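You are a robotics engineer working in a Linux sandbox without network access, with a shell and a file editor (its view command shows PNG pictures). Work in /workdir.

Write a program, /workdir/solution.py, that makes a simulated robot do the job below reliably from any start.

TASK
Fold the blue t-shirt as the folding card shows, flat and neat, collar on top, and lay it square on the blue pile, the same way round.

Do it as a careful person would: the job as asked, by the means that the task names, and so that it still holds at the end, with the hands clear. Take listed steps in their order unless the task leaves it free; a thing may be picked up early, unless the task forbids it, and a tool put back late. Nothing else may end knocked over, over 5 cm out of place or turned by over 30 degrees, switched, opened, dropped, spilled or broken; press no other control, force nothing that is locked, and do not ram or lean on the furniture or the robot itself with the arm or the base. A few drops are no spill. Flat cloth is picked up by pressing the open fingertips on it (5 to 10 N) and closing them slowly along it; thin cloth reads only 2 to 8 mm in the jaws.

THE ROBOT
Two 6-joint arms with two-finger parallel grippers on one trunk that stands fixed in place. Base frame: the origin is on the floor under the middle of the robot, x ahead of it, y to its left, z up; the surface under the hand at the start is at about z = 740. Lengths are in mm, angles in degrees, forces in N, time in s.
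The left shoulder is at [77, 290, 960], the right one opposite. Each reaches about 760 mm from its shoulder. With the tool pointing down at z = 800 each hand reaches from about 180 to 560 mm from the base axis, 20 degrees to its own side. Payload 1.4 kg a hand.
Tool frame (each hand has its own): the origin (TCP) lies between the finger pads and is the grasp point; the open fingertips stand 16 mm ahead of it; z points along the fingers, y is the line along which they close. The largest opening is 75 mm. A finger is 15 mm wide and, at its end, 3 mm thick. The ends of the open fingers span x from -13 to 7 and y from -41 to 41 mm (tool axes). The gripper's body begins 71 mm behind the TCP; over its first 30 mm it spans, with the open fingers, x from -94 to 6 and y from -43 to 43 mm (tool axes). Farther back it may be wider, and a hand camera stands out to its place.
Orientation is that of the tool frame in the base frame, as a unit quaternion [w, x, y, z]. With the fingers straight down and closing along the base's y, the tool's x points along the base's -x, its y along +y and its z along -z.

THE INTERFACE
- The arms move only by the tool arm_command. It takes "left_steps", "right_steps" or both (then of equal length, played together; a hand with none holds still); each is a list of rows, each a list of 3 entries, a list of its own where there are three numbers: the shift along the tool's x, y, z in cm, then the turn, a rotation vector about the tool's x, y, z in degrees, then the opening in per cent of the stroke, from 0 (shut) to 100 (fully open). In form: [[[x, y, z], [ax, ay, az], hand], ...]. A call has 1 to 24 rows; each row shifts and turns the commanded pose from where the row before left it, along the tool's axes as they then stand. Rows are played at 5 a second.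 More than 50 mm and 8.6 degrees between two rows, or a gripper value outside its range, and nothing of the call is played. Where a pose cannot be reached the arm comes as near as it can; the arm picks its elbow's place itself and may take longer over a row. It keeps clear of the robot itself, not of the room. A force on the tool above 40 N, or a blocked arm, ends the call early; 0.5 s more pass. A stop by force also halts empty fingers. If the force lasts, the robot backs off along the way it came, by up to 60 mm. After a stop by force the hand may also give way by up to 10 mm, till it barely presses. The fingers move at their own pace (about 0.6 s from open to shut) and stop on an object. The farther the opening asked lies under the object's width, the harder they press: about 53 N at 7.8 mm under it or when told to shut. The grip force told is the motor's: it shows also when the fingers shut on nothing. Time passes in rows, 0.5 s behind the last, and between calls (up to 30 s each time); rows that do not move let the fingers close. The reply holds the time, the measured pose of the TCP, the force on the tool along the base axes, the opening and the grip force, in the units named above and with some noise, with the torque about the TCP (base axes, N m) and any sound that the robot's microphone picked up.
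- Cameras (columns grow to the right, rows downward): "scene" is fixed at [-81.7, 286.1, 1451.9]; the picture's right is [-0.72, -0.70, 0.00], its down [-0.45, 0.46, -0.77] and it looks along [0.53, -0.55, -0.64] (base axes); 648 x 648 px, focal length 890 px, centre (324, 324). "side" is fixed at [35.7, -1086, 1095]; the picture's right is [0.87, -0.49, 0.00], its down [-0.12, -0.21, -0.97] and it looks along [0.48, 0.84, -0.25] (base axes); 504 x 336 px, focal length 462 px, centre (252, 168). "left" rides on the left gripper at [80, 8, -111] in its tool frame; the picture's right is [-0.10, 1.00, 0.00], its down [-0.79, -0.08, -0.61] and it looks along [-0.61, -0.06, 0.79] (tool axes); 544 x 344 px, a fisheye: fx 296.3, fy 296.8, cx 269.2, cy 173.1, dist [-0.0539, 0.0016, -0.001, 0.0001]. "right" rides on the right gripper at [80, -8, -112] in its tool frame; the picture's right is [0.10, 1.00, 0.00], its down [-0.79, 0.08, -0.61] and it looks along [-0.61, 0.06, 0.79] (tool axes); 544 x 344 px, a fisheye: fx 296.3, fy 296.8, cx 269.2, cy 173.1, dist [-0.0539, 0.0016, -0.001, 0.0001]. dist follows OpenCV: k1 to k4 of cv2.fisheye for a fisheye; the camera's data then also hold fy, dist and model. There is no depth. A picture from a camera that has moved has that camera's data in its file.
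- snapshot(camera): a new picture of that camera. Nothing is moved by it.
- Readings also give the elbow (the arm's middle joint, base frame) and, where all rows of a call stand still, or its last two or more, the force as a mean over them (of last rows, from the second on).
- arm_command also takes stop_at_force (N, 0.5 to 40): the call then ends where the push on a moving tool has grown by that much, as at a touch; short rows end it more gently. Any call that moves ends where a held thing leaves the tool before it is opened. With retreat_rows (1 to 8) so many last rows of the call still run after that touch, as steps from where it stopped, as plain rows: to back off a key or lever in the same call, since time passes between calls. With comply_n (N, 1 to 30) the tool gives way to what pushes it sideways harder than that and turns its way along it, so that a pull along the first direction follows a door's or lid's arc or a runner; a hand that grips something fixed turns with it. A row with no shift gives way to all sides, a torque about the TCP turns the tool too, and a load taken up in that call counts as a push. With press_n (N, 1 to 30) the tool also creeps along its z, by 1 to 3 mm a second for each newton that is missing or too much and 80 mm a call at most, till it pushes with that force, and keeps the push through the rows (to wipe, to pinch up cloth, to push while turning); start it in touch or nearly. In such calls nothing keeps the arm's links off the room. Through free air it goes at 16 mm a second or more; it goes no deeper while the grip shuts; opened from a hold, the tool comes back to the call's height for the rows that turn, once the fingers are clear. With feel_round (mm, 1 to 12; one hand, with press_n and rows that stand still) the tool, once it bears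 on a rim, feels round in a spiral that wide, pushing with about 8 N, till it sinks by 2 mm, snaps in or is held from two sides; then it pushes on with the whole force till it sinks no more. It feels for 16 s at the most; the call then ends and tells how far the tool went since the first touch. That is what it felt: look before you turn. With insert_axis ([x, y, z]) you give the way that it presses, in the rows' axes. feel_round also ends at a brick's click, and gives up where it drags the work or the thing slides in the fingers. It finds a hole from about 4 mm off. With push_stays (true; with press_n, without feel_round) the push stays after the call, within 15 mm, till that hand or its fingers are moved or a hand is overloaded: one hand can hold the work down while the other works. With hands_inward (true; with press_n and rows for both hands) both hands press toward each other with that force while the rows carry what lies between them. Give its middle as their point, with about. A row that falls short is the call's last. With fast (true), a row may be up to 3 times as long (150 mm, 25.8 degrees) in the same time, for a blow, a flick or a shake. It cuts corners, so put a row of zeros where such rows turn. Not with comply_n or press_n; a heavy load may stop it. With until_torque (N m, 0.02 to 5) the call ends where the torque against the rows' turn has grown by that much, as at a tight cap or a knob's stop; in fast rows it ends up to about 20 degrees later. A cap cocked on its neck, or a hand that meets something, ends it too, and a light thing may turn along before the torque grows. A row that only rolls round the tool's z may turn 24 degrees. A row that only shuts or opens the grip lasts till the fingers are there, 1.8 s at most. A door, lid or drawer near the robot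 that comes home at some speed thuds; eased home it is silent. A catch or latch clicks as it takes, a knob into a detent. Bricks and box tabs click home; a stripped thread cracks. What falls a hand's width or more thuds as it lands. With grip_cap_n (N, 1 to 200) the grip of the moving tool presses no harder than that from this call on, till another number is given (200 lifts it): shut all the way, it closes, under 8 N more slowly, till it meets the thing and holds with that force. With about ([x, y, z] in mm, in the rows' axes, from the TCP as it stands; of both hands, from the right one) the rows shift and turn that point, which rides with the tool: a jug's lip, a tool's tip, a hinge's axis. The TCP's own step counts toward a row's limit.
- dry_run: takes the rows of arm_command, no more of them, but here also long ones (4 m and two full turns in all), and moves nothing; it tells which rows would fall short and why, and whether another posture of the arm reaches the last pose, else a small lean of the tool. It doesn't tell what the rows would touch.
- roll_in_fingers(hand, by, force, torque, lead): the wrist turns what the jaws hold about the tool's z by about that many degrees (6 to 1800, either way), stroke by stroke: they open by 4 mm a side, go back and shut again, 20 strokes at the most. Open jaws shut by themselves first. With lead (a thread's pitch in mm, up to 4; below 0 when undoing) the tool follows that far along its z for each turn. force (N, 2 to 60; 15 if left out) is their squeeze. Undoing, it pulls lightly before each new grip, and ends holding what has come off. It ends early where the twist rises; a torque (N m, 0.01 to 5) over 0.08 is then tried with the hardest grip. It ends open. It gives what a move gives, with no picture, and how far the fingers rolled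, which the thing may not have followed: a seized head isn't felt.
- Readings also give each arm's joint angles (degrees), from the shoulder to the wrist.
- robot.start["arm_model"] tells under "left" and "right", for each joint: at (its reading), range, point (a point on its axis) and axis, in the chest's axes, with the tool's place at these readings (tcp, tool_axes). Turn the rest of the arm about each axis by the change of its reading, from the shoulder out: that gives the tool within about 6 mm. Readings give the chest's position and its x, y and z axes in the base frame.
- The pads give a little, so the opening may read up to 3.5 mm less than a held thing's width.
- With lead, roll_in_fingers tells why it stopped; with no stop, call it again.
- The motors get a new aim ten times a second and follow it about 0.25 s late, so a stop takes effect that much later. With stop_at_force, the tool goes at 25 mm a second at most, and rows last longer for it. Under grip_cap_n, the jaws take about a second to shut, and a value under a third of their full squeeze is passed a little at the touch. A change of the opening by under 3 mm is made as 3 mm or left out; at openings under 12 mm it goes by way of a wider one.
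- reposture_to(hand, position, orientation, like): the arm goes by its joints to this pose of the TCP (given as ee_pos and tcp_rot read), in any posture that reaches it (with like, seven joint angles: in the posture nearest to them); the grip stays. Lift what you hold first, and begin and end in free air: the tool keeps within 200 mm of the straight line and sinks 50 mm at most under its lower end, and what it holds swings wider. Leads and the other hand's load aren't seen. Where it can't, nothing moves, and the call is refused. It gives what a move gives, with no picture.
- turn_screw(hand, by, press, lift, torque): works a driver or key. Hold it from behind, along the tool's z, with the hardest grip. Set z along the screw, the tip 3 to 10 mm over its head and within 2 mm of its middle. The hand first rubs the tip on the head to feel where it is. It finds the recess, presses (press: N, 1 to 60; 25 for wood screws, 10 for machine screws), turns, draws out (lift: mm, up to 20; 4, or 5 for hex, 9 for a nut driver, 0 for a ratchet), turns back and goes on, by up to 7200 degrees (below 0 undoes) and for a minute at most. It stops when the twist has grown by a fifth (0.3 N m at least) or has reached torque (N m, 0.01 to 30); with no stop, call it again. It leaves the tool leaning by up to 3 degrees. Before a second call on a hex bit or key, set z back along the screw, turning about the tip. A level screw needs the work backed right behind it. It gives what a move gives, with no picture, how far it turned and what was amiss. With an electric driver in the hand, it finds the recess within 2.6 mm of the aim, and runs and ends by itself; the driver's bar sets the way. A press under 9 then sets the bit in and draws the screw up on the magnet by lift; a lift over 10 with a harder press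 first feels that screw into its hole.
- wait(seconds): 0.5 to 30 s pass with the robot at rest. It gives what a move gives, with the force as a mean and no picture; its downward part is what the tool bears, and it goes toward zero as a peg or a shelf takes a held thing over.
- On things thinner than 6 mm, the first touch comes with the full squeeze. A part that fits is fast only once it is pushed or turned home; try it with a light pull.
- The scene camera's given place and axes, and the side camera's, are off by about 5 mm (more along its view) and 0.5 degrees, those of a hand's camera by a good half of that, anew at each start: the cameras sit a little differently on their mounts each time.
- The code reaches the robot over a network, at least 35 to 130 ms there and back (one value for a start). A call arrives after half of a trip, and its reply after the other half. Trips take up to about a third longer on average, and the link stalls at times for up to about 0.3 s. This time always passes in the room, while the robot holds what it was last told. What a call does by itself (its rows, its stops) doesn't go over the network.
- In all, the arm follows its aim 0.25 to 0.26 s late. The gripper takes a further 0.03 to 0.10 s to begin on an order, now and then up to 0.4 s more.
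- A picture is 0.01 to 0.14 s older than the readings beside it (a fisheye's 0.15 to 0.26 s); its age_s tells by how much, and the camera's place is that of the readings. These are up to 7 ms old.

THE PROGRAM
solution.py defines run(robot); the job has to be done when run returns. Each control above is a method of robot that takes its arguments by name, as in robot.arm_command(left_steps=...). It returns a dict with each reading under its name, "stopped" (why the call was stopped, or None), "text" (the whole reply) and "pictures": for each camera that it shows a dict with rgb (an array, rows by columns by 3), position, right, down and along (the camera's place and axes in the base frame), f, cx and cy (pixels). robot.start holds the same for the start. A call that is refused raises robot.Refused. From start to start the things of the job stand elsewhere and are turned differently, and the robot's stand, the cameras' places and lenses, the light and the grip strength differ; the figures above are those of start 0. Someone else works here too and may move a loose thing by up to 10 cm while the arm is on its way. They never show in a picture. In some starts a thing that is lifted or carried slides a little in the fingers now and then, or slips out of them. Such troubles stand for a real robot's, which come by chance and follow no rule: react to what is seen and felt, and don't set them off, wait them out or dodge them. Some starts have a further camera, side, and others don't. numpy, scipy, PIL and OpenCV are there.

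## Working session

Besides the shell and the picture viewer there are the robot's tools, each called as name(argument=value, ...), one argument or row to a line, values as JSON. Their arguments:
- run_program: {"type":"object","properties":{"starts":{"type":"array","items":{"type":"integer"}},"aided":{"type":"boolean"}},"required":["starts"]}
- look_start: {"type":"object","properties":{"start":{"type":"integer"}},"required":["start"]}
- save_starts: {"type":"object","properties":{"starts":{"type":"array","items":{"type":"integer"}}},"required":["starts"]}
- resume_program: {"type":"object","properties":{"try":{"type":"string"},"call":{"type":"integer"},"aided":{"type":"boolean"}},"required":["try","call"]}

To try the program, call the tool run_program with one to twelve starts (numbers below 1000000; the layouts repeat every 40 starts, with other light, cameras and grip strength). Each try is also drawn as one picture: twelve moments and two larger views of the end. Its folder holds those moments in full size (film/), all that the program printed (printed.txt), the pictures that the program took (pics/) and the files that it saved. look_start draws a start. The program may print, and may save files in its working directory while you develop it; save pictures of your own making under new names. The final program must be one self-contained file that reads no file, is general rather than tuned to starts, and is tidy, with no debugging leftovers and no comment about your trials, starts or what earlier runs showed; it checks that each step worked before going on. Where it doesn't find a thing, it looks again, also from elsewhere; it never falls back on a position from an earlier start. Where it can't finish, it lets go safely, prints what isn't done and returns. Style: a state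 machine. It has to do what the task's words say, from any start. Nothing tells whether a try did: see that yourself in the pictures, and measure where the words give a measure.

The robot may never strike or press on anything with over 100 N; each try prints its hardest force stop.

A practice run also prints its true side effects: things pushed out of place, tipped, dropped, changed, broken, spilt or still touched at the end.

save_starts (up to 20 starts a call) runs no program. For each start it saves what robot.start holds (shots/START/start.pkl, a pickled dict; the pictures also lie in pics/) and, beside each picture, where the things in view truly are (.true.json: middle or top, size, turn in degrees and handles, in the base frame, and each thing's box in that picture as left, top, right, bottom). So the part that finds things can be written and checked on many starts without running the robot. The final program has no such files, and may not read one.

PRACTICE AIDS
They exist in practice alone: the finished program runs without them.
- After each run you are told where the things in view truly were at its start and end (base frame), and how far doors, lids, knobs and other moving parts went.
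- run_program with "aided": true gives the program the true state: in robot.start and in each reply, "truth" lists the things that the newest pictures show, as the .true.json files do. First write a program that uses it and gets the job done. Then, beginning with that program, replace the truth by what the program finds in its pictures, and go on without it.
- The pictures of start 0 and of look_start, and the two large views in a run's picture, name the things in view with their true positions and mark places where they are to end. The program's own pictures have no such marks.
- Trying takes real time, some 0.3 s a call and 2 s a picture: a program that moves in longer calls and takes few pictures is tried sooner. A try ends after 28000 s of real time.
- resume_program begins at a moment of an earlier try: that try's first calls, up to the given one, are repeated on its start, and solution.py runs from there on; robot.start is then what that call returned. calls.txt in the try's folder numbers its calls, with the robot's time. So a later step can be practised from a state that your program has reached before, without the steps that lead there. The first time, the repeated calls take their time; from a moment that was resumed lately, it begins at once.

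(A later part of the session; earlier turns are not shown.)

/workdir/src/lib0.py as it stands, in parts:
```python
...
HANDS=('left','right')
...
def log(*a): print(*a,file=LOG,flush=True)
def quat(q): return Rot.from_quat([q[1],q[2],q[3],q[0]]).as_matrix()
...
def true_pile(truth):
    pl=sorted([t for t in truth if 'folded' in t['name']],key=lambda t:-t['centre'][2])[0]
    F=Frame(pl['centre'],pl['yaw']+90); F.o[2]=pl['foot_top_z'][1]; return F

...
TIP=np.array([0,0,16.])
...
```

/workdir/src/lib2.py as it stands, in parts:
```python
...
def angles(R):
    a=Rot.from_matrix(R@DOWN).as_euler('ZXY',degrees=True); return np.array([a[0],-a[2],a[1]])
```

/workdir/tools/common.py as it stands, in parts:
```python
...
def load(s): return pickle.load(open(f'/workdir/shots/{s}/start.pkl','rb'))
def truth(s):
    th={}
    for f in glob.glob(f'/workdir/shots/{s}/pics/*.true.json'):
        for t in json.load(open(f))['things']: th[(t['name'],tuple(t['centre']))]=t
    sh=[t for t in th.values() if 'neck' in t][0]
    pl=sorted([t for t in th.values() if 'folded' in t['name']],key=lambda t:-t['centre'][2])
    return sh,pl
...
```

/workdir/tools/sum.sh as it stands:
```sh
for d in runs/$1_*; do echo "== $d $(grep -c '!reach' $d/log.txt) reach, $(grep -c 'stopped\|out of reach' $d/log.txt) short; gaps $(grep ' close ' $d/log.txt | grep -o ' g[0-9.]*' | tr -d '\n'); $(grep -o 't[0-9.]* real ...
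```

run_program(
  starts=[24,38,7,29,25,23,31,33,35,20,28,17],
  aided=true,
)

```text
start 24: the program ran to its end; ended at 106 s after 58 calls; force stops 0; side effects: none; picture: runs/015_start24/film.png
truly, at the start (base frame, mm): blue t-shirt middle [433.0, 17.0, 742.0], its own corners (two of the hem, then the upper outer ends) [[215.0, -166.0, 742.0], [190.0, 166.0, 742.0], [528.0, 278.0, 743.0], [567.0, -226.0, 743.0]], the middle of its top edge [635.0, 33.0, 742.0], 100% lying open; folded blue t-shirt middle [335.0, -365.0, 792.0], turned -71.0 degrees; folded blue t-shirt middle [346.0, -364.0, 771.0], turned -70.0 degrees; folded blue t-shirt middle [338.0, -359.0, 750.0], turned -72.0 degrees
truly, at the end (base frame, mm): blue t-shirt middle [299.0, -382.0, 816.0], its own corners (two of the hem, then the upper outer ends) [[331.0, -289.0, 816.0], [403.0, -456.0, 810.0], [344.0, -332.0, 811.0], [344.0, -421.0, 816.0]], the middle of its top edge [411.0, -350.0, 804.0], 29% lying open; folded blue t-shirt middle [335.0, -365.0, 792.0], turned -71.0 degrees; folded blue t-shirt middle [346.0, -364.0, 771.0], turned -70.0 degrees; folded blue t-shirt middle [338.0, -359.0, 750.0], turned -72.0 degrees; folding card middle [708.0, -466.0, 873.0], turned -94.0 degrees

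start 38: the program ran to its end; ended at 105 s after 58 calls; force stops 0; side effects: none; picture: runs/015_start38/film.png
truly, at the start (base frame, mm): blue t-shirt middle [416.0, 92.0, 742.0], its own corners (two of the hem, then the upper outer ends) [[196.0, -90.0, 742.0], [174.0, 243.0, 742.0], [514.0, 352.0, 743.0], [548.0, -152.0, 743.0]], the middle of its top edge [618.0, 106.0, 742.0], 100% lying open; folded blue t-shirt middle [302.0, -366.0, 792.0], turned -83.0 degrees; folded blue t-shirt middle [314.0, -361.0, 771.0], turned -82.0 degrees; folded blue t-shirt middle [307.0, -358.0, 750.0], turned -85.0 degrees
truly, at the end (base frame, mm): blue t-shirt middle [298.0, -347.0, 813.0], its own corners (two of the hem, then the upper outer ends) [[352.0, -338.0, 804.0], [191.0, -444.0, 806.0], [328.0, -404.0, 821.0], [429.0, -279.0, 750.0]], the middle of its top edge [296.0, -443.0, 804.0], 31% lying open; folded blue t-shirt middle [302.0, -366.0, 792.0], turned -84.0 degrees; folded blue t-shirt middle [314.0, -361.0, 771.0], turned -82.0 degrees; folded blue t-shirt middle [307.0, -358.0, 750.0], turned -85.0 degrees; folding card middle [675.0, -441.0, 873.0], turned -92.0 degrees

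start 7: the program ran to its end; ended at 99 s after 58 calls; force stops 0; side effects: none; picture: runs/015_start7/film.png
truly, at the start (base frame, mm): blue t-shirt middle [447.0, 48.0, 742.0], its own corners (two of the hem, then the upper outer ends) [[206.0, -104.0, 742.0], [226.0, 228.0, 742.0], [576.0, 294.0, 743.0], [547.0, -210.0, 743.0]], the middle of its top edge [650.0, 37.0, 742.0], 100% lying open; folded blue t-shirt middle [323.0, -371.0, 792.0], turned -87.0 degrees; folded blue t-shirt middle [336.0, -370.0, 771.0], turned -86.0 degrees; folded blue t-shirt middle [330.0, -367.0, 750.0], turned -89.0 degrees
truly, at the end (base frame, mm): blue t-shirt middle [297.0, -361.0, 816.0], its own corners (two of the hem, then the upper outer ends) [[379.0, -315.0, 818.0], [390.0, -449.0, 812.0], [338.0, -316.0, 825.0], [334.0, -407.0, 817.0]], the middle of its top edge [414.0, -349.0, 804.0], 28% lying open; folded blue t-shirt middle [323.0, -371.0, 792.0], turned -87.0 degrees; folded blue t-shirt middle [336.0, -370.0, 771.0], turned -86.0 degrees; folded blue t-shirt middle [330.0, -367.0, 750.0], turned -89.0 degrees

start 29: the program ran to its end; ended at 108 s after 58 calls; force stops 0; side effects: none; picture: runs/015_start29/film.png
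truly, at the start (base frame, mm): blue t-shirt middle [461.0, 54.0, 742.0], its own corners (two of the hem, then the upper outer ends) [[244.0, -130.0, 742.0], [217.0, 202.0, 742.0], [555.0, 315.0, 743.0], [596.0, -188.0, 743.0]], the middle of its top edge [663.0, 70.0, 742.0], 100% lying open; folded blue t-shirt middle [315.0, -375.0, 792.0], turned -92.0 degrees; folded blue t-shirt middle [325.0, -378.0, 771.0], turned -91.0 degrees; folded blue t-shirt middle [319.0, -374.0, 750.0], turned -94.0 degrees
truly, at the end (base frame, mm): blue t-shirt middle [296.0, -377.0, 815.0], its own corners (two of the hem, then the upper outer ends) [[396.0, -283.0, 803.0], [360.0, -433.0, 817.0], [318.0, -353.0, 809.0], [354.0, -428.0, 820.0]], the middle of its top edge [412.0, -402.0, 804.0], 31% lying open; folded blue t-shirt middle [315.0, -375.0, 792.0], turned -92.0 degrees; folded blue t-shirt middle [325.0, -378.0, 771.0], turned -91.0 degrees; folded blue t-shirt middle [319.0, -374.0, 750.0], turned -94.0 degrees; folding card middle [660.0, -468.0, 873.0], turned -79.0 degrees

start 25: the program ran to its end; ended at 102 s after 58 calls; force stops 0; side effects: none; picture: runs/015_start25/film.png
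truly, at the start (base frame, mm): blue t-shirt middle [444.0, 54.0, 742.0], its own corners (two of the hem, then the upper outer ends) [[211.0, -110.0, 742.0], [215.0, 223.0, 742.0], [559.0, 304.0, 741.0], [556.0, -200.0, 743.0]], the middle of its top edge [647.0, 52.0, 742.0], 100% lying open; folded blue t-shirt middle [330.0, -392.0, 792.0], turned -86.0 degrees; folded blue t-shirt middle [343.0, -389.0, 771.0], turned -85.0 degrees; folded blue t-shirt middle [337.0, -386.0, 750.0], turned -87.0 degrees
truly, at the end (base frame, mm): blue t-shirt middle [296.0, -398.0, 815.0], its own corners (two of the hem, then the upper outer ends) [[365.0, -313.0, 804.0], [375.0, -469.0, 815.0], [335.0, -348.0, 807.0], [337.0, -434.0, 813.0]], the middle of its top edge [421.0, -423.0, 804.0], 30% lying open; folded blue t-shirt middle [330.0, -392.0, 792.0], turned -86.0 degrees; folded blue t-shirt middle [343.0, -389.0, 771.0], turned -85.0 degrees; folded blue t-shirt middle [337.0, -386.0, 750.0], turned -87.0 degrees; folding card middle [694.0, -529.0, 873.0], turned -83.0 degrees

start 23: the program ran to its end; ended at 100 s after 58 calls; force stops 0; side effects: lab shirt is still touched; picture: runs/015_start23/film.png
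truly, at the start (base frame, mm): blue t-shirt middle [435.0, 44.0, 742.0], its own corners (two of the hem, then the upper outer ends) [[188.0, -99.0, 742.0], [221.0, 233.0, 742.0], [574.0, 284.0, 743.0], [524.0, -218.0, 743.0]], the middle of its top edge [637.0, 24.0, 742.0], 100% lying open; folded blue t-shirt middle [300.0, -420.0, 792.0], turned -84.0 degrees; folded blue t-shirt middle [313.0, -416.0, 771.0], turned -83.0 degrees; folded blue t-shirt middle [306.0, -413.0, 750.0], turned -85.0 degrees
truly, at the end (base frame, mm): blue t-shirt middle [298.0, -400.0, 813.0], its own corners (two of the hem, then the upper outer ends) [[325.0, -350.0, 804.0], [193.0, -495.0, 783.0], [308.0, -458.0, 820.0], [438.0, -378.0, 741.0]], the middle of its top edge [257.0, -495.0, 807.0], 27% lying open; folded blue t-shirt middle [300.0, -421.0, 792.0], turned -84.0 degrees; folded blue t-shirt middle [313.0, -416.0, 771.0], turned -83.0 degrees; folded blue t-shirt middle [306.0, -413.0, 750.0], turned -85.0 degrees; folding card middle [633.0, -479.0, 873.0], turned -74.0 degrees

start 31: the program ran to its end; ended at 119 s after 64 calls; force stops 0; side effects: none; picture: runs/015_start31/film.png
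truly, at the start (base frame, mm): blue t-shirt middle [536.0, 123.0, 742.0], its own corners (two of the hem, then the upper outer ends) [[308.0, -48.0, 742.0], [301.0, 285.0, 742.0], [646.0, 378.0, 743.0], [656.0, -127.0, 743.0]], the middle of its top edge [739.0, 127.0, 742.0], 100% lying open; folded blue t-shirt middle [438.0, -313.0, 792.0], turned -60.0 degrees; folded blue t-shirt middle [447.0, -313.0, 771.0], turned -59.0 degrees; folded blue t-shirt middle [439.0, -312.0, 750.0], turned -62.0 degrees
truly, at the end (base frame, mm): blue t-shirt middle [419.0, -252.0, 803.0], its own corners (two of the hem, then the upper outer ends) [[370.0, -97.0, 742.0], [467.0, -294.0, 804.0], [457.0, -311.0, 804.0], [397.0, -182.0, 743.0]], the middle of its top edge [480.0, -362.0, 805.0], 29% lying open; folded blue t-shirt middle [438.0, -313.0, 792.0], turned -60.0 degrees; folded blue t-shirt middle [447.0, -313.0, 771.0], turned -59.0 degrees; folded blue t-shirt middle [439.0, -312.0, 750.0], turned -62.0 degrees; folding card middle [759.0, -438.0, 873.0], turned -81.0 degrees

start 33: the program ran to its end; ended at 121 s after 72 calls; force stops 0; side effects: none; picture: runs/015_start33/film.png
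truly, at the start (base frame, mm): blue t-shirt middle [432.0, 162.0, 742.0], its own corners (two of the hem, then the upper outer ends) [[239.0, -47.0, 742.0], [172.0, 279.0, 742.0], [494.0, 433.0, 743.0], [595.0, -62.0, 743.0]], the middle of its top edge [631.0, 203.0, 742.0], 100% lying open; folded blue t-shirt middle [310.0, -327.0, 792.0], turned -84.0 degrees; folded blue t-shirt middle [323.0, -323.0, 771.0], turned -83.0 degrees; folded blue t-shirt middle [316.0, -320.0, 750.0], turned -85.0 degrees
truly, at the end (base frame, mm): blue t-shirt middle [351.0, -252.0, 813.0], its own corners (two of the hem, then the upper outer ends) [[380.0, -247.0, 804.0], [438.0, -306.0, 764.0], [477.0, -156.0, 741.0], [398.0, -265.0, 839.0]], the middle of its top edge [413.0, -241.0, 790.0], 23% lying open; folded blue t-shirt middle [310.0, -327.0, 792.0], turned -84.0 degrees; folded blue t-shirt middle [323.0, -323.0, 771.0], turned -83.0 degrees; folded blue t-shirt middle [316.0, -320.0, 750.0], turned -85.0 degrees; folding card middle [630.0, -425.0, 873.0], turned -74.0 degrees

start 35: the program ran to its end; ended at 112 s after 64 calls; force stops 0; side effects: none; picture: runs/015_start35/film.png
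truly, at the start (base frame, mm): blue t-shirt middle [555.0, 94.0, 742.0], its own corners (two of the hem, then the upper outer ends) [[319.0, -66.0, 742.0], [328.0, 267.0, 742.0], [677.0, 343.0, 743.0], [663.0, -162.0, 743.0]], the middle of its top edge [758.0, 88.0, 742.0], 100% lying open; folded blue t-shirt middle [390.0, -273.0, 792.0], turned -89.0 degrees; folded blue t-shirt middle [403.0, -273.0, 771.0], turned -88.0 degrees; folded blue t-shirt middle [394.0, -269.0, 750.0], turned -90.0 degrees
truly, at the end (base frame, mm): blue t-shirt middle [376.0, -238.0, 813.0], its own corners (two of the hem, then the upper outer ends) [[389.0, -233.0, 804.0], [262.0, -365.0, 807.0], [418.0, -270.0, 828.0], [412.0, -166.0, 759.0]], the middle of its top edge [387.0, -351.0, 804.0], 29% lying open; folded blue t-shirt middle [380.0, -280.0, 792.0], turned -83.0 degrees; folded blue t-shirt middle [399.0, -273.0, 771.0], turned -86.0 degrees; folded blue t-shirt middle [393.0, -271.0, 750.0], turned -90.0 degrees

start 20: the program ran to its end; ended at 112 s after 64 calls; force stops 0; side effects: shirt pile was pushed out of place; picture: runs/015_start20/film.png
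truly, at the start (base frame, mm): blue t-shirt middle [422.0, 16.0, 742.0], its own corners (two of the hem, then the upper outer ends) [[209.0, -175.0, 742.0], [174.0, 156.0, 742.0], [510.0, 279.0, 743.0], [563.0, -223.0, 743.0]], the middle of its top edge [624.0, 37.0, 742.0], 100% lying open; folded blue t-shirt middle [379.0, -488.0, 792.0], turned -102.0 degrees; folded blue t-shirt middle [388.0, -499.0, 771.0], turned -101.0 degrees; folded blue t-shirt middle [383.0, -491.0, 750.0], turned -104.0 degrees
truly, at the end (base frame, mm): blue t-shirt middle [365.0, -372.0, 815.0], its own corners (two of the hem, then the upper outer ends) [[436.0, -362.0, 816.0], [428.0, -461.0, 816.0], [428.0, -332.0, 823.0], [386.0, -414.0, 823.0]], the middle of its top edge [488.0, -373.0, 806.0], 27% lying open; folded blue t-shirt middle [407.0, -401.0, 792.0], turned -104.0 degrees; folded blue t-shirt middle [409.0, -426.0, 771.0], turned -102.0 degrees; folded blue t-shirt middle [403.0, -420.0, 750.0], turned -104.0 degrees; folding card middle [686.0, -494.0, 873.0], turned -86.0 degrees; grey tote middle [596.0, 600.0, 777.0], turned 0.0 degrees

start 28: the program ran to its end; ended at 102 s after 57 calls; force stops 0; side effects: none; picture: runs/015_start28/film.png
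truly, at the start (base frame, mm): blue t-shirt middle [426.0, 15.0, 742.0], its own corners (two of the hem, then the upper outer ends) [[203.0, -163.0, 742.0], [187.0, 170.0, 742.0], [528.0, 273.0, 743.0], [553.0, -231.0, 743.0]], the middle of its top edge [629.0, 25.0, 742.0], 100% lying open; folded blue t-shirt middle [316.0, -370.0, 792.0], turned -100.0 degrees; folded blue t-shirt middle [325.0, -380.0, 771.0], turned -98.0 degrees; folded blue t-shirt middle [320.0, -374.0, 750.0], turned -101.0 degrees
truly, at the end (base frame, mm): blue t-shirt middle [420.0, -15.0, 747.0], its own corners (two of the hem, then the upper outer ends) [[190.0, -77.0, 747.0], [199.0, 56.0, 747.0], [533.0, -79.0, 756.0], [521.0, 30.0, 752.0]], the middle of its top edge [619.0, -17.0, 742.0], 52% lying open; folded blue t-shirt middle [310.0, -367.0, 792.0], turned -98.0 degrees; folded blue t-shirt middle [324.0, -377.0, 771.0], turned -98.0 degrees; folded blue t-shirt middle [318.0, -373.0, 750.0], turned -100.0 degrees; folding card middle [611.0, -513.0, 873.0], turned -92.0 degrees

start 17: the program ran to its end; ended at 102 s after 57 calls; force stops 0; side effects: none; picture: runs/015_start17/film.png
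truly, at the start (base frame, mm): blue t-shirt middle [438.0, 39.0, 742.0], its own corners (two of the hem, then the upper outer ends) [[205.0, -126.0, 742.0], [208.0, 207.0, 742.0], [555.0, 290.0, 743.0], [550.0, -215.0, 743.0]], the middle of its top edge [641.0, 37.0, 742.0], 100% lying open; folded blue t-shirt middle [318.0, -428.0, 792.0], turned -90.0 degrees; folded blue t-shirt middle [331.0, -429.0, 771.0], turned -89.0 degrees; folded blue t-shirt middle [322.0, -426.0, 750.0], turned -92.0 degrees
truly, at the end (base frame, mm): blue t-shirt middle [310.0, -428.0, 818.0], its own corners (two of the hem, then the upper outer ends) [[419.0, -342.0, 793.0], [374.0, -475.0, 818.0], [330.0, -386.0, 808.0], [313.0, -490.0, 824.0]], the middle of its top edge [411.0, -438.0, 806.0], 26% lying open; folded blue t-shirt middle [318.0, -428.0, 792.0], turned -90.0 degrees; folded blue t-shirt middle [331.0, -429.0, 771.0], turned -89.0 degrees; folded blue t-shirt middle [322.0, -426.0, 750.0], turned -92.0 degrees; folding card middle [636.0, -526.0, 873.0], turned -73.0 degrees
```

```bash
cd /workdir; python tools/pv.py v/a.png 210 015 "24 38 7 29 25 23/31 33 35 20 28 17" sides_ up_ staged_ pile_right; bash tools/sum.sh 015 'NOTHING'
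```

```text
== runs/015_start17 0 reach, 0 short; gaps  g2.1 g1.6 g8.1 g4.1 g3.5; t101.3 real789
== runs/015_start20 6 reach, 1 short; gaps  g2.4 g2.1 g2.1 g3.5 g7.7 g7.3; t112.0 real938
== runs/015_start23 0 reach, 1 short; gaps  g2.3 g2.6 g5.2 g3.5 g3.2 g6.4; t99.5 real908
== runs/015_start24 0 reach, 0 short; gaps  g1.8 g2.2 g3.6 g5.8 g6.8 g7.7; t106.1 real911
== runs/015_start25 2 reach, 0 short; gaps  g1.8 g2.5 g5.6 g6.2 g6.4 g8.1; t101.6 real956
== runs/015_start28 0 reach, 1 short; gaps  g2.1 g2.8 g0.0 g0.0 g0.0; t101.5 real448
== runs/015_start29 0 reach, 0 short; gaps  g1.6 g1.3 g6.6 g3.4 g6.5 g8.4; t108.2 real1032
== runs/015_start31 0 reach, 0 short; gaps  g1.5 g1.5 g5.7 g4.2 g4.2 g6.1; t118.6 real947
== runs/015_start33 0 reach, 6 short; gaps  g2.2 g2.2 g4.3 g4.1 g2.4 g36.7 g36.5; t121.1 real959
== runs/015_start35 0 reach, 0 short; gaps  g1.7 g2.2 g3.1 g6.0 g7.4 g4.1; t111.9 real904
== runs/015_start38 0 reach, 1 short; gaps  g2.1 g1.5 g1.5 g3.9 g6.0 g7.2; t105.0 real956
== runs/015_start7 0 reach, 0 short; gaps  g2.1 g2.2 g6.8 g5.8 g7.2 g8.2; t98.6 real910
```

View /workdir/v/a.png

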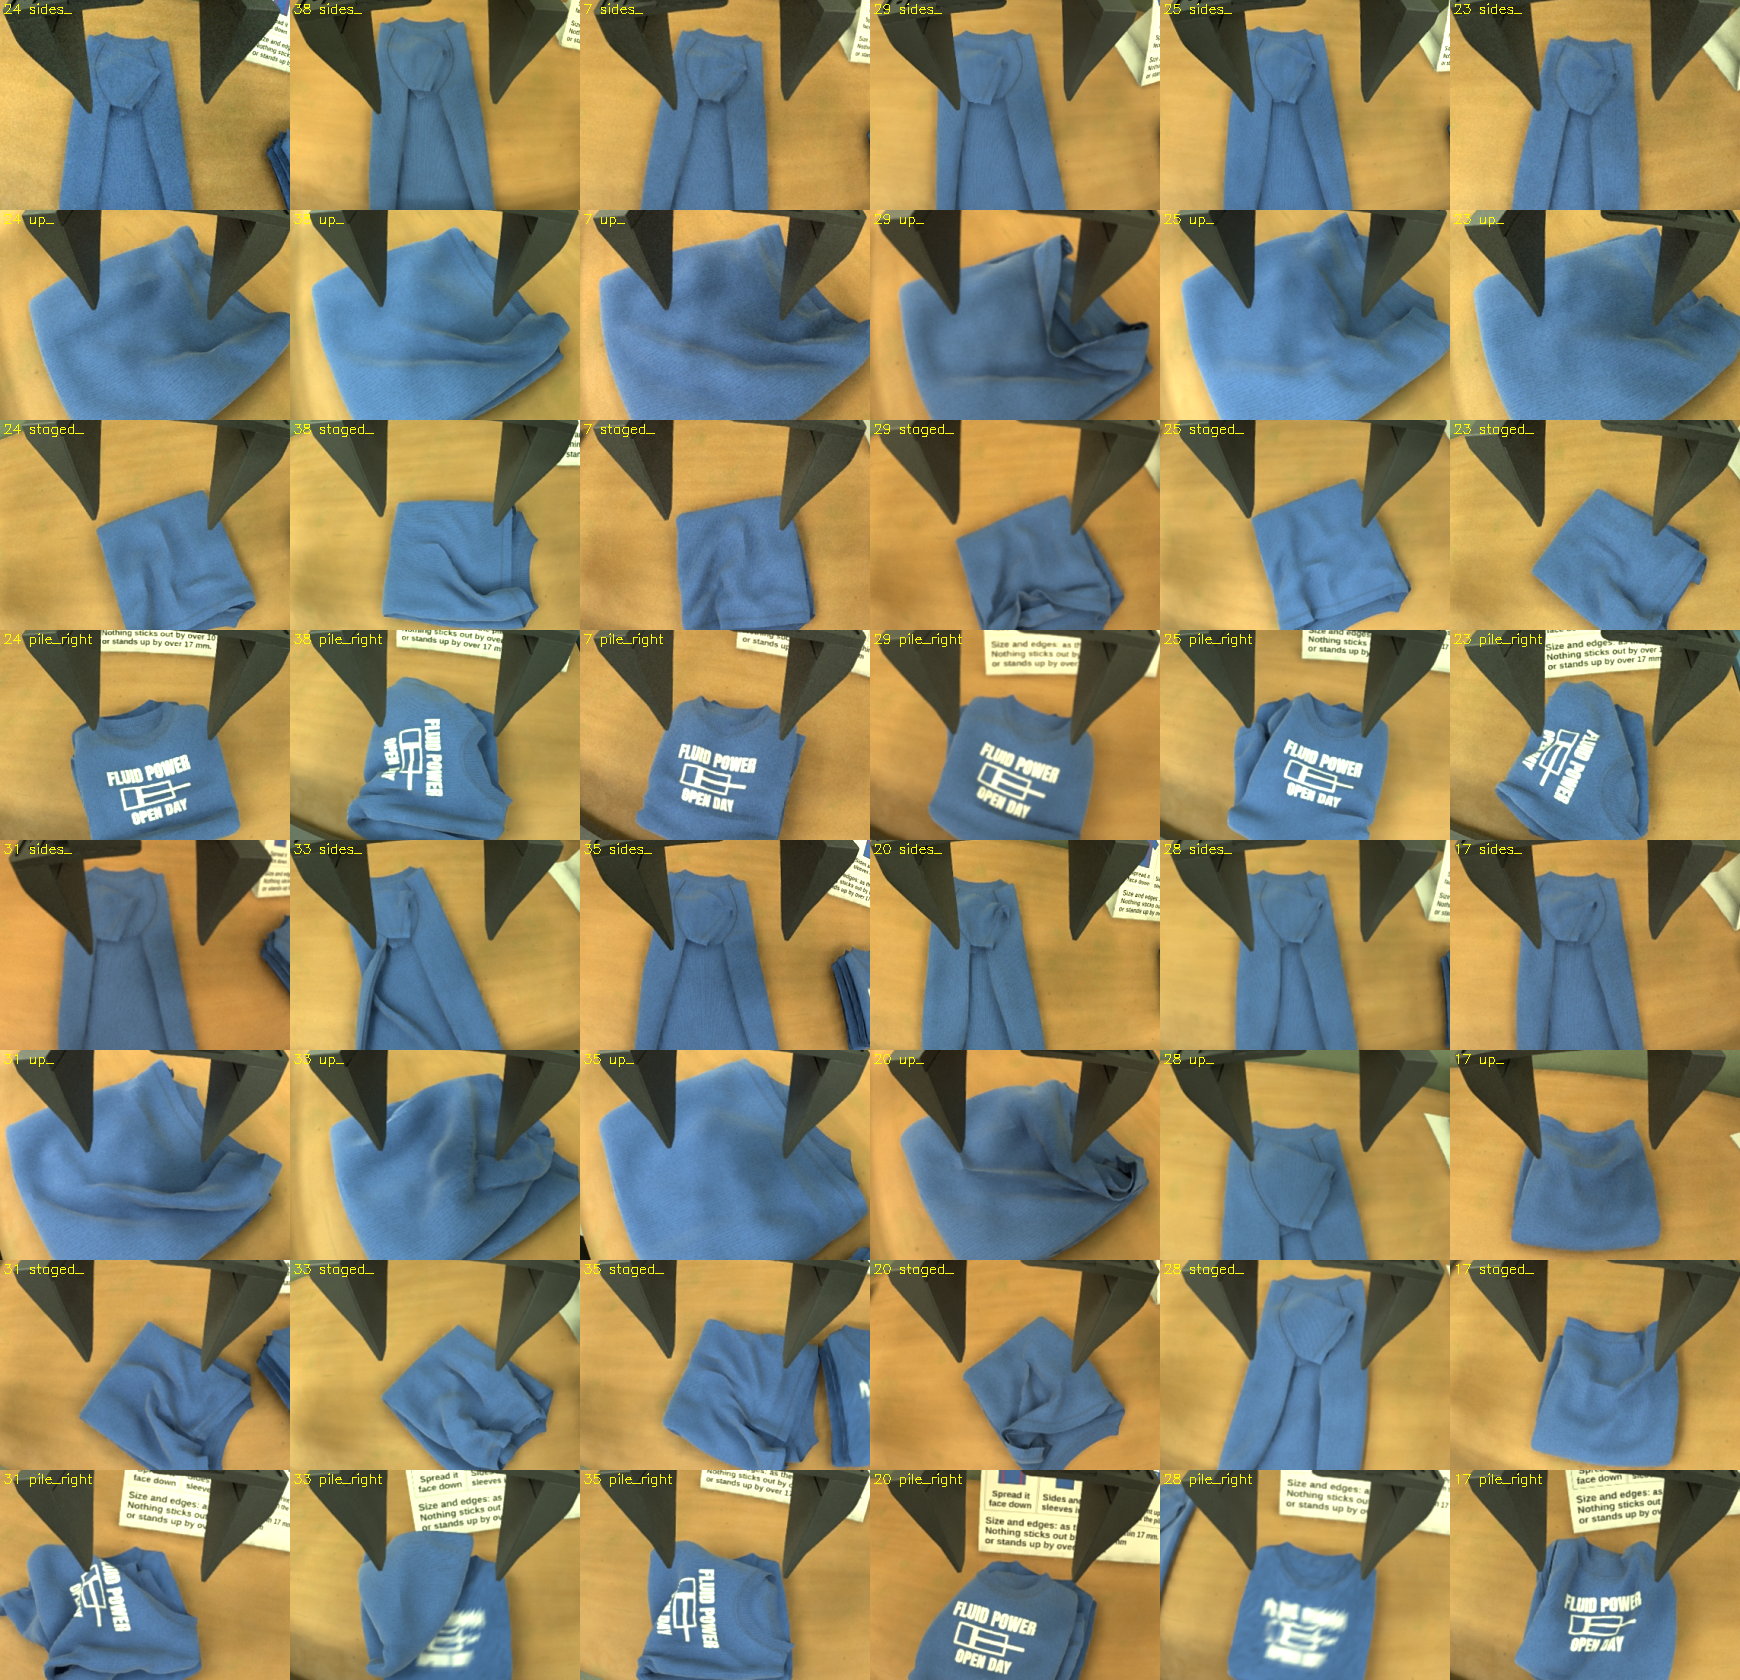

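```bash
cd /workdir; for s in 24 7 29 25 20 17; do echo "== $s"; grep '^sides\|^up\|^staged\|^laid\|^pile own\|^bundle' runs/015_start$s/log.txt | cut -c1-175; done; for s in 38 23 31 33 35; do echo "== $s"; grep '^pulled to\|^bundle\| slide ' runs/015_start$s/log.txt | cut -c1-120|tail -4; done; echo; grep -v transit runs/015_start28/log.txt | sed -n '19,30p' | cut -c1-230; grep -h 'stopped\|out of reach' runs/015_*/log.txt | cut -c1-330
```

```text
== 24
sides own [[-217, -91, 8], [-218, 57, 9], [121, -56, 17], [112, 60, 14]] neck [213, -1, 3] corners [[-218, -105], [209, -83], [207, 89], [-217, 95]] top 768.0
up own [[73, -66, 34], [73, 49, 24], [2, -58, 12], [-8, 60, 11]] neck [93, -2, 3] corners [[-108, -95], [89, -84], [86, 90], [-116, 95]] top 787.0
staged own [[110, -40, 33], [86, 69, 21], [34, -48, 11], [2, 65, 10]] neck [112, 27, 3] corners [[85, 114], [-112, 75], [-64, -108], [126, -54]] top 784.0
bundle -166.48746936421398 99.50439688777577 87.75
pile own [[21, 73, 14], [35, -108, 8], [19, 28, 9], [-10, -56, 14]] neck [77, -11, 2] corners [[-130, -79], [54, -118], [75, 81], [-119, 90]] top 844.0
== 7
sides own [[-214, -70, 8], [-209, 75, 8], [126, -61, 15], [128, 41, 18]] neck [215, -13, 3] corners [[207, -99], [211, 78], [-212, 93], [-215, -97]] top 766.0
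up own [[96, -69, 23], [92, 53, 23], [8, -61, 14], [8, 42, 14]] neck [97, -12, 3] corners [[100, -93], [91, 78], [-104, 86], [-99, -89]] top 784.0
staged own [[122, -39, 21], [92, 75, 23], [34, -50, 13], [10, 48, 13]] neck [110, 23, 3] corners [[80, 108], [-108, 65], [-61, -104], [133, -59]] top 782.0
bundle -167.02729363895162 98.00127550190355 84.0
pile own [[59, 53, 16], [63, -81, 10], [18, 54, 23], [9, -37, 15]] neck [92, 17, 2] corners [[-114, -74], [85, -83], [85, 98], [-114, 104]] top 841.0
== 29
sides own [[-206, -57, 7], [-209, 98, 7], [134, -34, 16], [142, 47, 11]] neck [217, -12, 3] corners [[-212, -80], [208, -102], [207, 91], [-206, 116]] top 768.0
up own [[53, -64, 42], [64, 58, 46], [13, -35, 16], [22, 44, 9]] neck [97, -15, 3] corners [[-107, -92], [86, -106], [89, 87], [-98, 97]] top 799.0
staged own [[96, -22, 38], [74, 76, 25], [34, -26, 15], [14, 53, 7]] neck [105, 31, 3] corners [[54, 120], [-118, 51], [-49, -123], [133, -55]] top 796.0
bundle -158.84328098039737 94.89632500787373 87.25
pile own [[78, 95, 1], [47, -56, 15], [2, 22, 7], [41, -52, 18]] neck [98, -24, 2] corners [[72, -110], [101, 88], [-89, 92], [-117, -86]] top 846.0
== 25
sides own [[-200, -91, 8], [-211, 62, 9], [132, -56, 20], [127, 46, 15]] neck [222, 6, 3] corners [[-203, -103], [218, -85], [217, 88], [-210, 92]] top 766.0
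up own [[80, -81, 33], [86, 62, 25], [6, -55, 17], [10, 47, 14]] neck [105, 6, 3] corners [[-98, -93], [90, -98], [100, 88], [-97, 92]] top 779.0
staged own [[107, -36, 31], [64, 100, 20], [32, -36, 17], [-3, 57, 13]] neck [99, 59, 3] corners [[60, 131], [-122, 52], [-51, -116], [125, -48]] top 777.0
bundle -157.67623463562836 96.75129198103765 86.75
pile own [[40, 76, 2], [40, -80, 13], [8, 44, 5], [4, -42, 11]] neck [89, -37, 2] corners [[69, -116], [115, 13], [-105, 89], [-125, -80]] top 848.0
== 20
sides own [[-213, -79, 8], [-208, 61, 7], [124, -58, 30], [109, 35, 20]] neck [214, -3, 3] corners [[-216, -93], [210, -84], [211, 79], [-214, 86]] top 769.0
up own [[51, -63, 34], [52, 46, 28], [1, -62, 16], [-12, 35, 17]] neck [92, -5, 3] corners [[-100, -84], [88, -85], [90, 77], [-121, 75]] top 793.0
up own [[51, -63, 34], [52, 46, 28], [1, -62, 16], [-12, 35, 17]] neck [92, -5, 3] corners [[-100, -84], [88, -85], [90, 77], [-121, 75]] top 793.0
staged own [[69, -11, 33], [24, 76, 23], [31, -43, 16], [-33, 36, 15]] neck [77, 60, 3] corners [[29, 126], [-147, 9], [-45, -113], [117, -10]] top 795.0
bundle -146.94039703541935 100.82286447031744 64.5
pile own [[19, 45, 14], [35, -53, 14], [4, 72, 21], [-17, -18, 21]] neck [72, 47, 4] corners [[77, -54], [52, 82], [-146, 101], [-128, -70]] top 842.0
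== 17
sides own [[-212, -83, 9], [-210, 77, 8], [132, -41, 15], [126, 51, 13]] neck [213, -4, 3] corners [[-216, -93], [204, -96], [205, 93], [-215, 97]] top 767.0
up own [[108, -65, 25], [91, 67, 21], [12, -40, 14], [3, 53, 9]] neck [92, -2, 3] corners [[-96, -97], [115, -81], [105, 79], [-103, 91]] top 781.0
staged own [[118, -48, 21], [97, 78, 22], [19, -29, 14], [9, 64, 9]] neck [99, 10, 3] corners [[-88, -88], [124, -67], [110, 91], [-99, 100]] top 777.0
laid own [[101, 85, -8], [56, -39, 25], [11, 46, 6], [-7, -47, 38]] neck [87, -1, 3] corners [[-91, -84], [97, -45], [93, 104], [-87, 95]] top 857.0
pile own [[101, 86, -9], [56, -47, 16], [12, 42, 6], [-5, -62, 22]] neck [93, -10, 4] corners [[-90, -88], [96, -73], [94, 105], [-89, 92]] top 850.0
== 38
#32 slide t57.5 real489 | r [402 -28 765] e[ 6 13 9] r[ 2 -1 1] F[4 5 4] g74.4 
#37 slide t67.1 real573 | r [401 -29 769] e[1 2 8] r[ 1 -1 2] F[-3 -2 1] g74.4 
#38 slide t70.7 real631 | r [395 -36 765] e[-2 7 4] r[1 1 3] F[2 2 4] g74.4 
bundle -183.43051916678064 91.91470230599673 100.0
== 23
#32 slide t55.7 real398 | r [406 -32 766] e[ 9 9 10] r[ 2 -1 -1] F[5 3 5] g74.8 
#37 slide t64.7 real490 | r [402 -36 768] e[-1 -1 12] r[ 0 -0 2] F[-3 -3 4] g74.8 
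#38 slide t68.2 real545 | r [388 -34 765] e[-7 13 9] r[3 2 3] F[2 3 5] g74.8 
bundle -213.51281896685848 89.6538482163482 78.0
== 31
#38 slide t70.0 real483 | r [402 -36 764] e[5 5 8] r[ 1 -0 0] F[5 4 4] g74.9 
#43 slide t79.5 real564 | r [398 -33 765] e[-1 3 9] r[ 1 -0 3] F[-5 -3 1] g74.9 
#44 slide t83.2 real624 | r [387 -32 767] e[-8 14 11] r[2 2 3] F[2 2 6] g74.9 
bundle -207.80615669559376 98.07458896166733 82.25
== 33
#46 slide t78.6 real612 | r [402 -23 769] e[ 5 18 13] r[ 4 -2 3] F[4 5 4] g74.4 
#51 slide t87.9 real699 | r [406 -22 770] e[ 0 9 14] r[ 3 -2 4] F[-5 -4 2] g74.4 
#52 slide t91.5 real753 | r [396 -35 765] e[ 1 11 9] r[ 3 -1 3] F[4 2 4] g74.4 
bundle -134.8956362183112 97.05056671653186 60.25
== 35
#38 slide t69.6 real517 | r [401 -38 764] e[5 4 7] r[ 1 -0 0] F[5 3 4] g74.9 
#43 slide t78.9 real601 | r [400 -37 766] e[-0 2 10] r[ 1 -0 2] F[-5 -4 2] g74.9 
#44 slide t82.5 real657 | r [385 -34 769] e[-11 12 13] r[2 2 3] F[1 3 5] g74.9 
bundle -197.6190830595079 99.93810584556823 85.75

   end [ -8.2  20.5 -11. ] [ 0.4  4.4 10.3]
#16 release t27.5 real209 | l [542 -39 811] e[ -0 5 -22] r[ 1 1 -0] F[-0 1 -2] g31.5 
sides own [[-213, -69, 8], [-209, 64, 8], [130, -64, 19], [117, 47, 14]] neck [214, 0, 3] corners [[-214, -90], [213, -82], [206, 88], [-214, 89]] top 767.0
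left [-89.7  24.   -5.5] 0
right [91.3 24.   1.5] 0
#20 hover t34.4 real222 | l [218 76 785] e[2 1 4] r[ 0 -0 0] F[-1 -1 2] g35.9 | r [223 -69 784] e[ 3 -1 3] r[-1 -0 -1] F[-0 0 2] g35.6 
   local [ -9.7 -21.6   3.8] 173
   local [-3.9 14.3 -0.3] 162
#23 down t35.7 real238 | l [212 67 777] e[12 -1 32] r[-3 -3 3] F[-1 3 2] g35.9 | r [217 -68 777] e[13 3 32] r[ 3 -3 0] F[-1 -3 2] g35.6 
    ['left hand out of reach, approached as far as the arm can: row 1 (row 1: the arm would meet the other arm; short by 12.0 mm and 2.0 degrees)', 'right hand out of reach, approached as far as the arm can: row 1 (row 1: the arm 
   miss [array([ 4.5, 13.7, 23.8]), array([  1. , -14. ,  23.5])]
#24 close t37.5 real251 | l [215 67 792] e[ 7 -1 26] r[-3 -2 2] F[-1 -1 -2] g0.0 | r [222 -64 794] e[ 9 6 29] r[ 3 -3 -0] F[-2 -0 -2] g0.0 
    ['left hand out of reach, approached as far as the arm can: row 19 (row 19: the arm is stretched; short by 13.0 mm and 1.0 degrees)']
    ["left hand out of reach, approached as far as the arm can: row 3 (row 3: the arm would meet the robot's body; short by 5.0 mm and 1.0 degrees)"]
    ['left hand out of reach, approached as far as the arm can: row 1 (row 1: the arm would meet the other arm; short by 12.0 mm and 2.0 degrees)', 'right hand out of reach, approached as far as the arm can: row 1 (row 1: the arm would meet the other arm; short by 10.0 mm and 1.0 degrees)']
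    ['left hand out of reach, approached as far as the arm can: row 1 (row 1: the arm would meet the other arm; short by 35.0 mm and 0.0 degrees)', 'right hand out of reach, approached as far as the arm can: row 1 (row 1: the arm would meet the other arm; short by 24.0 mm and 0.0 degrees)']
    ['left hand out of reach, approached as far as the arm can: row 1 (row 1: the arm would meet the other arm; short by 32.0 mm and 2.0 degrees)']
    ['left hand out of reach, approached as far as the arm can: row 1 (row 1: the arm would meet the other arm; short by 27.0 mm and 2.0 degrees)']
#11 close t16.4 real178 | l [586 -53 756] e[ 38 -26 60] r[ -4 -11 1] F[ 0 -0 2] g2.2 stopped in row 7 (left hand): the arm was blocked; the commanded pose is now the measured one
#58 down t101.5 real791 | l [422 79 790] e[10 30 66] r[-1 -2 3] F[ 1 -0 0] g43.9 | r [502 -22 815] e[25 -2 93] r[ 4 -6 -0] F[-1 -0 0] g43.7 stopped in row 1 (left hand): the arm was blocked (hand on the other arm); the commanded pose is now the measured one
    ['left hand out of reach, approached as far as the arm can: row 2 (row 2: the arm would meet the other arm; short by 21.0 mm and 2.0 degrees)', 'right hand out of reach, approached as far as the arm can: row 2 (row 2: the arm would meet the other arm; short by 11.0 mm and 2.0 degrees)']
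    ["left hand out of reach, approached as far as the arm can: row 15 (row 15: the arm would meet the robot's body; short by 4.0 mm and 2.0 degrees)"]
```

```bash
cd /workdir; RAD=190 DZ=50 python tools/pv.py v/a.png 270 015 "24 7 29 25 17" hang_scene lay_scene pile_scene
```

```text
(no output)
```

View /workdir/v/a.png

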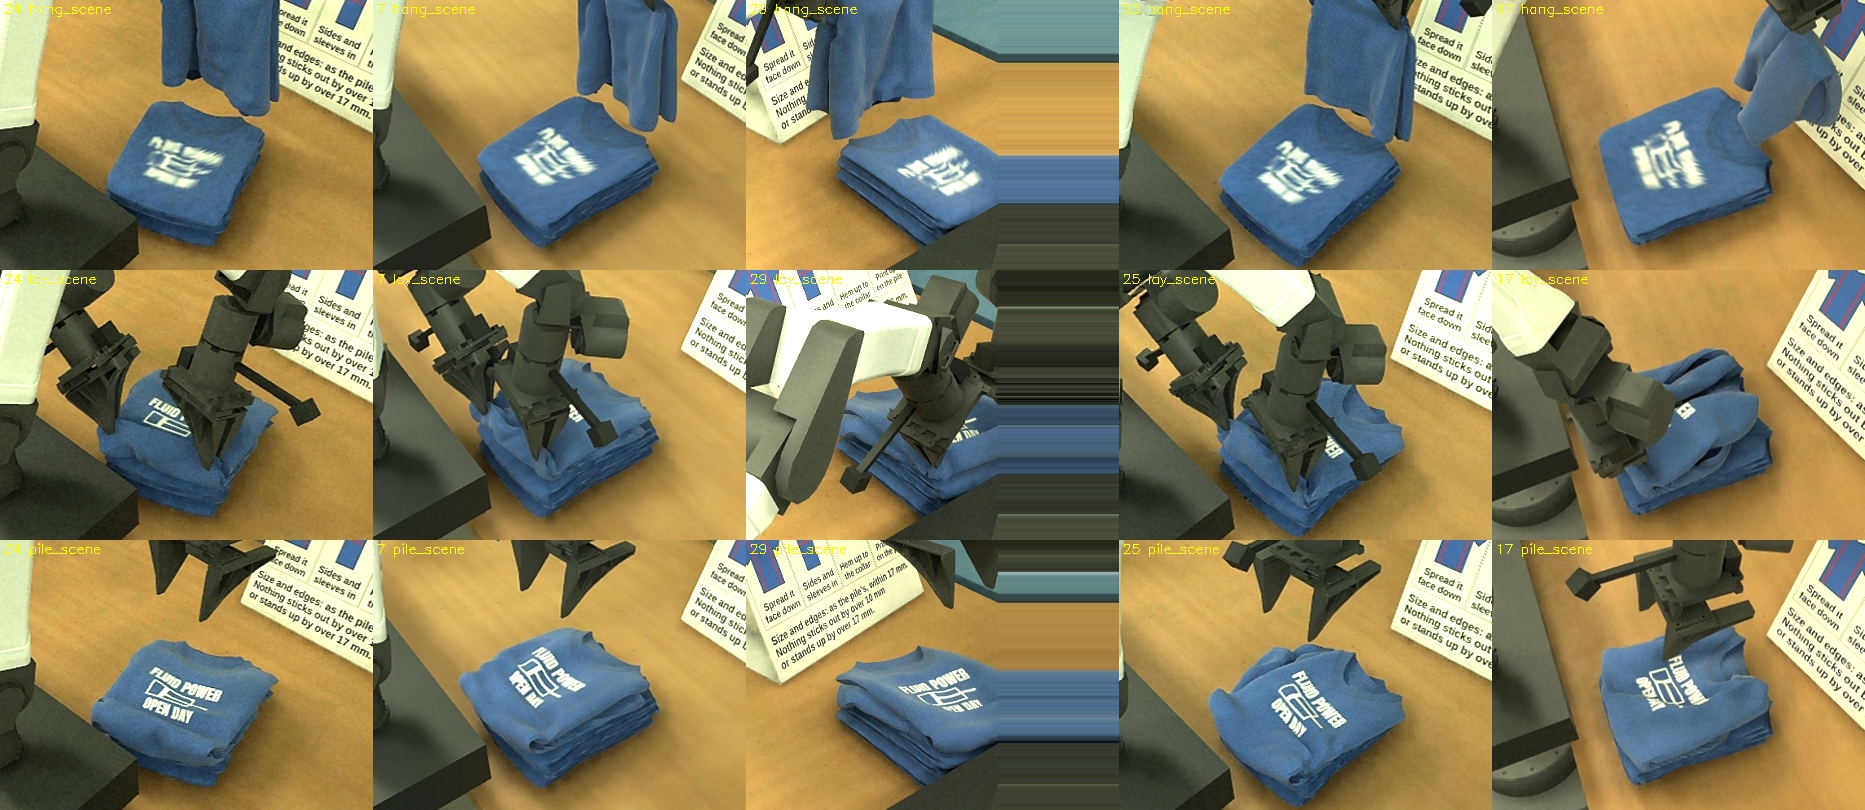

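```bash
cd /workdir; cat > tools/lay.py <<'E'
import sys; sys.path.insert(0,'/workdir/tools'); from common import *
for k in range(3): exec(open(f'/workdir/src/lib{k}.py').read())
run=sys.argv[1]
for s in map(int,sys.argv[2].split()):
    L=pickle.load(open(f'/workdir/runs/{run}_start{s}/log.pkl','rb')); P=true_pile(truth(s%40)[1]); print('==',s)
    k0=max(i for i,l in enumerate(L) if l[0]=='lift')
    for l in L[k0-1:]:
        if l[0] in('transit',): continue
        o=l[0].ljust(8)
        for h in HANDS:
            R=quat(l[2][h+'_tcp_rot']); t=np.array(l[2][h+'_ee_pos'])+R@TIP; c=l[1][h][0]+l[1][h][1]@TIP; f=lambda p:np.array([p@P.u,p@P.v,p[2]]).round().astype(int)
            o+=' %s e%s A%s |'%(f(t-P.o),f(t-c),(angles(R)-[P.ang,0,0]).round().astype(int))
        print(o)
E
python tools/lay.py 015 "24 7 29 25"; grep -l 'held thing' runs/*/log.txt; grep -h 'held thing' runs/*/log.txt | cut -c1-200; CROP=0,1,0,1 python tools/pv.py v/a.png 230 015 "24 7 29 25" down_left down_right close_left close_right
```

```text
== 24
close    [244 341 -54] e[ 24 -28  32] A[-95  28   0] | [230 209 -53] e[24  7 31] A[84 28  1] |
lift     [157 347 231] e[ 3 -4 -6] A[-86  39   0] | [145 216 238] e[4 0 1] A[85 29 -8] |
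swing    [109  73 224] e[-3  5  8] A[-80  61   0] | [109 -58 218] e[-3 10  2] A[ 80   8 -12] |
lay      [-91  67  36] e[ 4 -1 16] A[-96  45  -9] | [-94 -60  23] e[1 9 3] A[69  4 22] |
release  [-101  111   79] e[ -2   2 -11] A[-85  40 -10] | [ -98 -104   82] e[ 1  5 -8] A[64 -2 20] |
== 7
close    [150 392 -52] e[ 29 -22  32] A[-80  28  -1] | [171 283 -53] e[24 15 30] A[100  28   0] |
lift     [ 67 375 232] e[ 5 -5 -5] A[-71  39   0] | [ 88 266 240] e[7 1 3] A[100  30  -7] |
swing    [111  63 222] e[-1  5  9] A[-78  72   3] | [113 -52 216] e[1 6 3] A[ 85  17 -14] |
lay      [-92  55  38] e[ 3 -3 18] A[-82  43  -3] | [-92 -53  25] e[3 5 5] A[80  7 10] |
release  [-99  93  83] e[ 0 -5 -7] A[-81  40   0] | [-95 -94  91] e[4 3 1] A[74  5 15] |
== 29
close    [110 432 -50] e[ 33 -18  31] A[-67  28   0] | [159 305 -54] e[17 14 31] A[113  28   1] |
lift     [ 26 393 232] e[ 2 -4 -7] A[-58  39   0] | [ 83 271 239] e[4 2 1] A[113  28 -11] |
swing    [124  73 213] e[-1  3  6] A[-77  75   5] | [123 -60 209] e[-2  9  2] A[ 87  19 -13] |
lay      [-88  61  36] e[ 7 -9 16] A[-81  41  -1] | [-92 -64  26] e[3 5 6] A[80  8  9] |
release  [-100  104   86] e[-1 -6 -4] A[-80  40  -1] | [ -98 -107   85] e[ 1  2 -5] A[74  5 11] |
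== 25
close    [138 426 -53] e[ 32 -22  30] A[-72  28   0] | [173 300 -54] e[12 12 31] A[108  28   2] |
lift     [ 48 395 227] e[  0  -8 -10] A[-63  39   1] | [ 96 271 234] e[ 3  4 -2] A[108  28 -11] |
swing    [107  75 208] e[-5  4 -3] A[-79  72   4] | [108 -59 212] e[-4 12  2] A[ 83  15 -14] |
lay      [-88  67  38] e[ 7 -4 18] A[-81  44  -1] | [-94 -62  19] e[ 1 10 -1] A[76  4 10] |
release  [-98 104  89] e[ 1 -7 -1] A[-80  41   0] | [ -99 -113   83] e[ 0 -1 -7] A[69  2 15] |
runs/008_start28/log.txt
runs/009_start23/log.txt
runs/012_start23/log.txt
runs/014_start20/log.txt
runs/014_start38/log.txt
runs/014_start7/log.txt
#22 fold t26.5 real336 | r [470 50 826] e[ -2 -12 59] r[ 0 -0 -2] F[-0 -0 0] g0.0 stopped in row 12 (right hand): the held thing left the tool; the commanded pose is now the measured one
#35 fold t44.7 real359 | l [530 218 835] e[ 8 228 67] r[ 9 12 13] F[ 1 -1 0] g0.0 stopped in row 5 (left hand): the held thing left the tool; the commanded pose is now the measured one
#37 close t57.3 real34 | r [429 44 762] e[14 10 34] r[ 2 -4 -0] F[-0 -0 4] g15.1 stopped in row 4 (right hand): the held thing left the tool; the commanded pose is now the measured one
#29 close t36.7 real309 | l [227 139 768] e[-13 -1 26] r[-1 5 2] F[ 1 -1 2] g5.9 stopped in row 5 (left hand): the held thing left the tool; the commanded pose is now the measured one
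#29 close t39.0 real394 | l [204 182 758] e[-19 4 24] r[1 6 1] F[ 1 -0 1] g6.3 stopped in row 5 (left hand): the held thing left the tool; the commanded pose is now the measured one
#52 close t77.5 real729 | r [353 -26 765] e[13 6 25] r[ 1 -3 -0] F[-0 0 3] g7.2 stopped in row 5 (right hand): the held thing left the tool; the commanded pose is now the measured one
```

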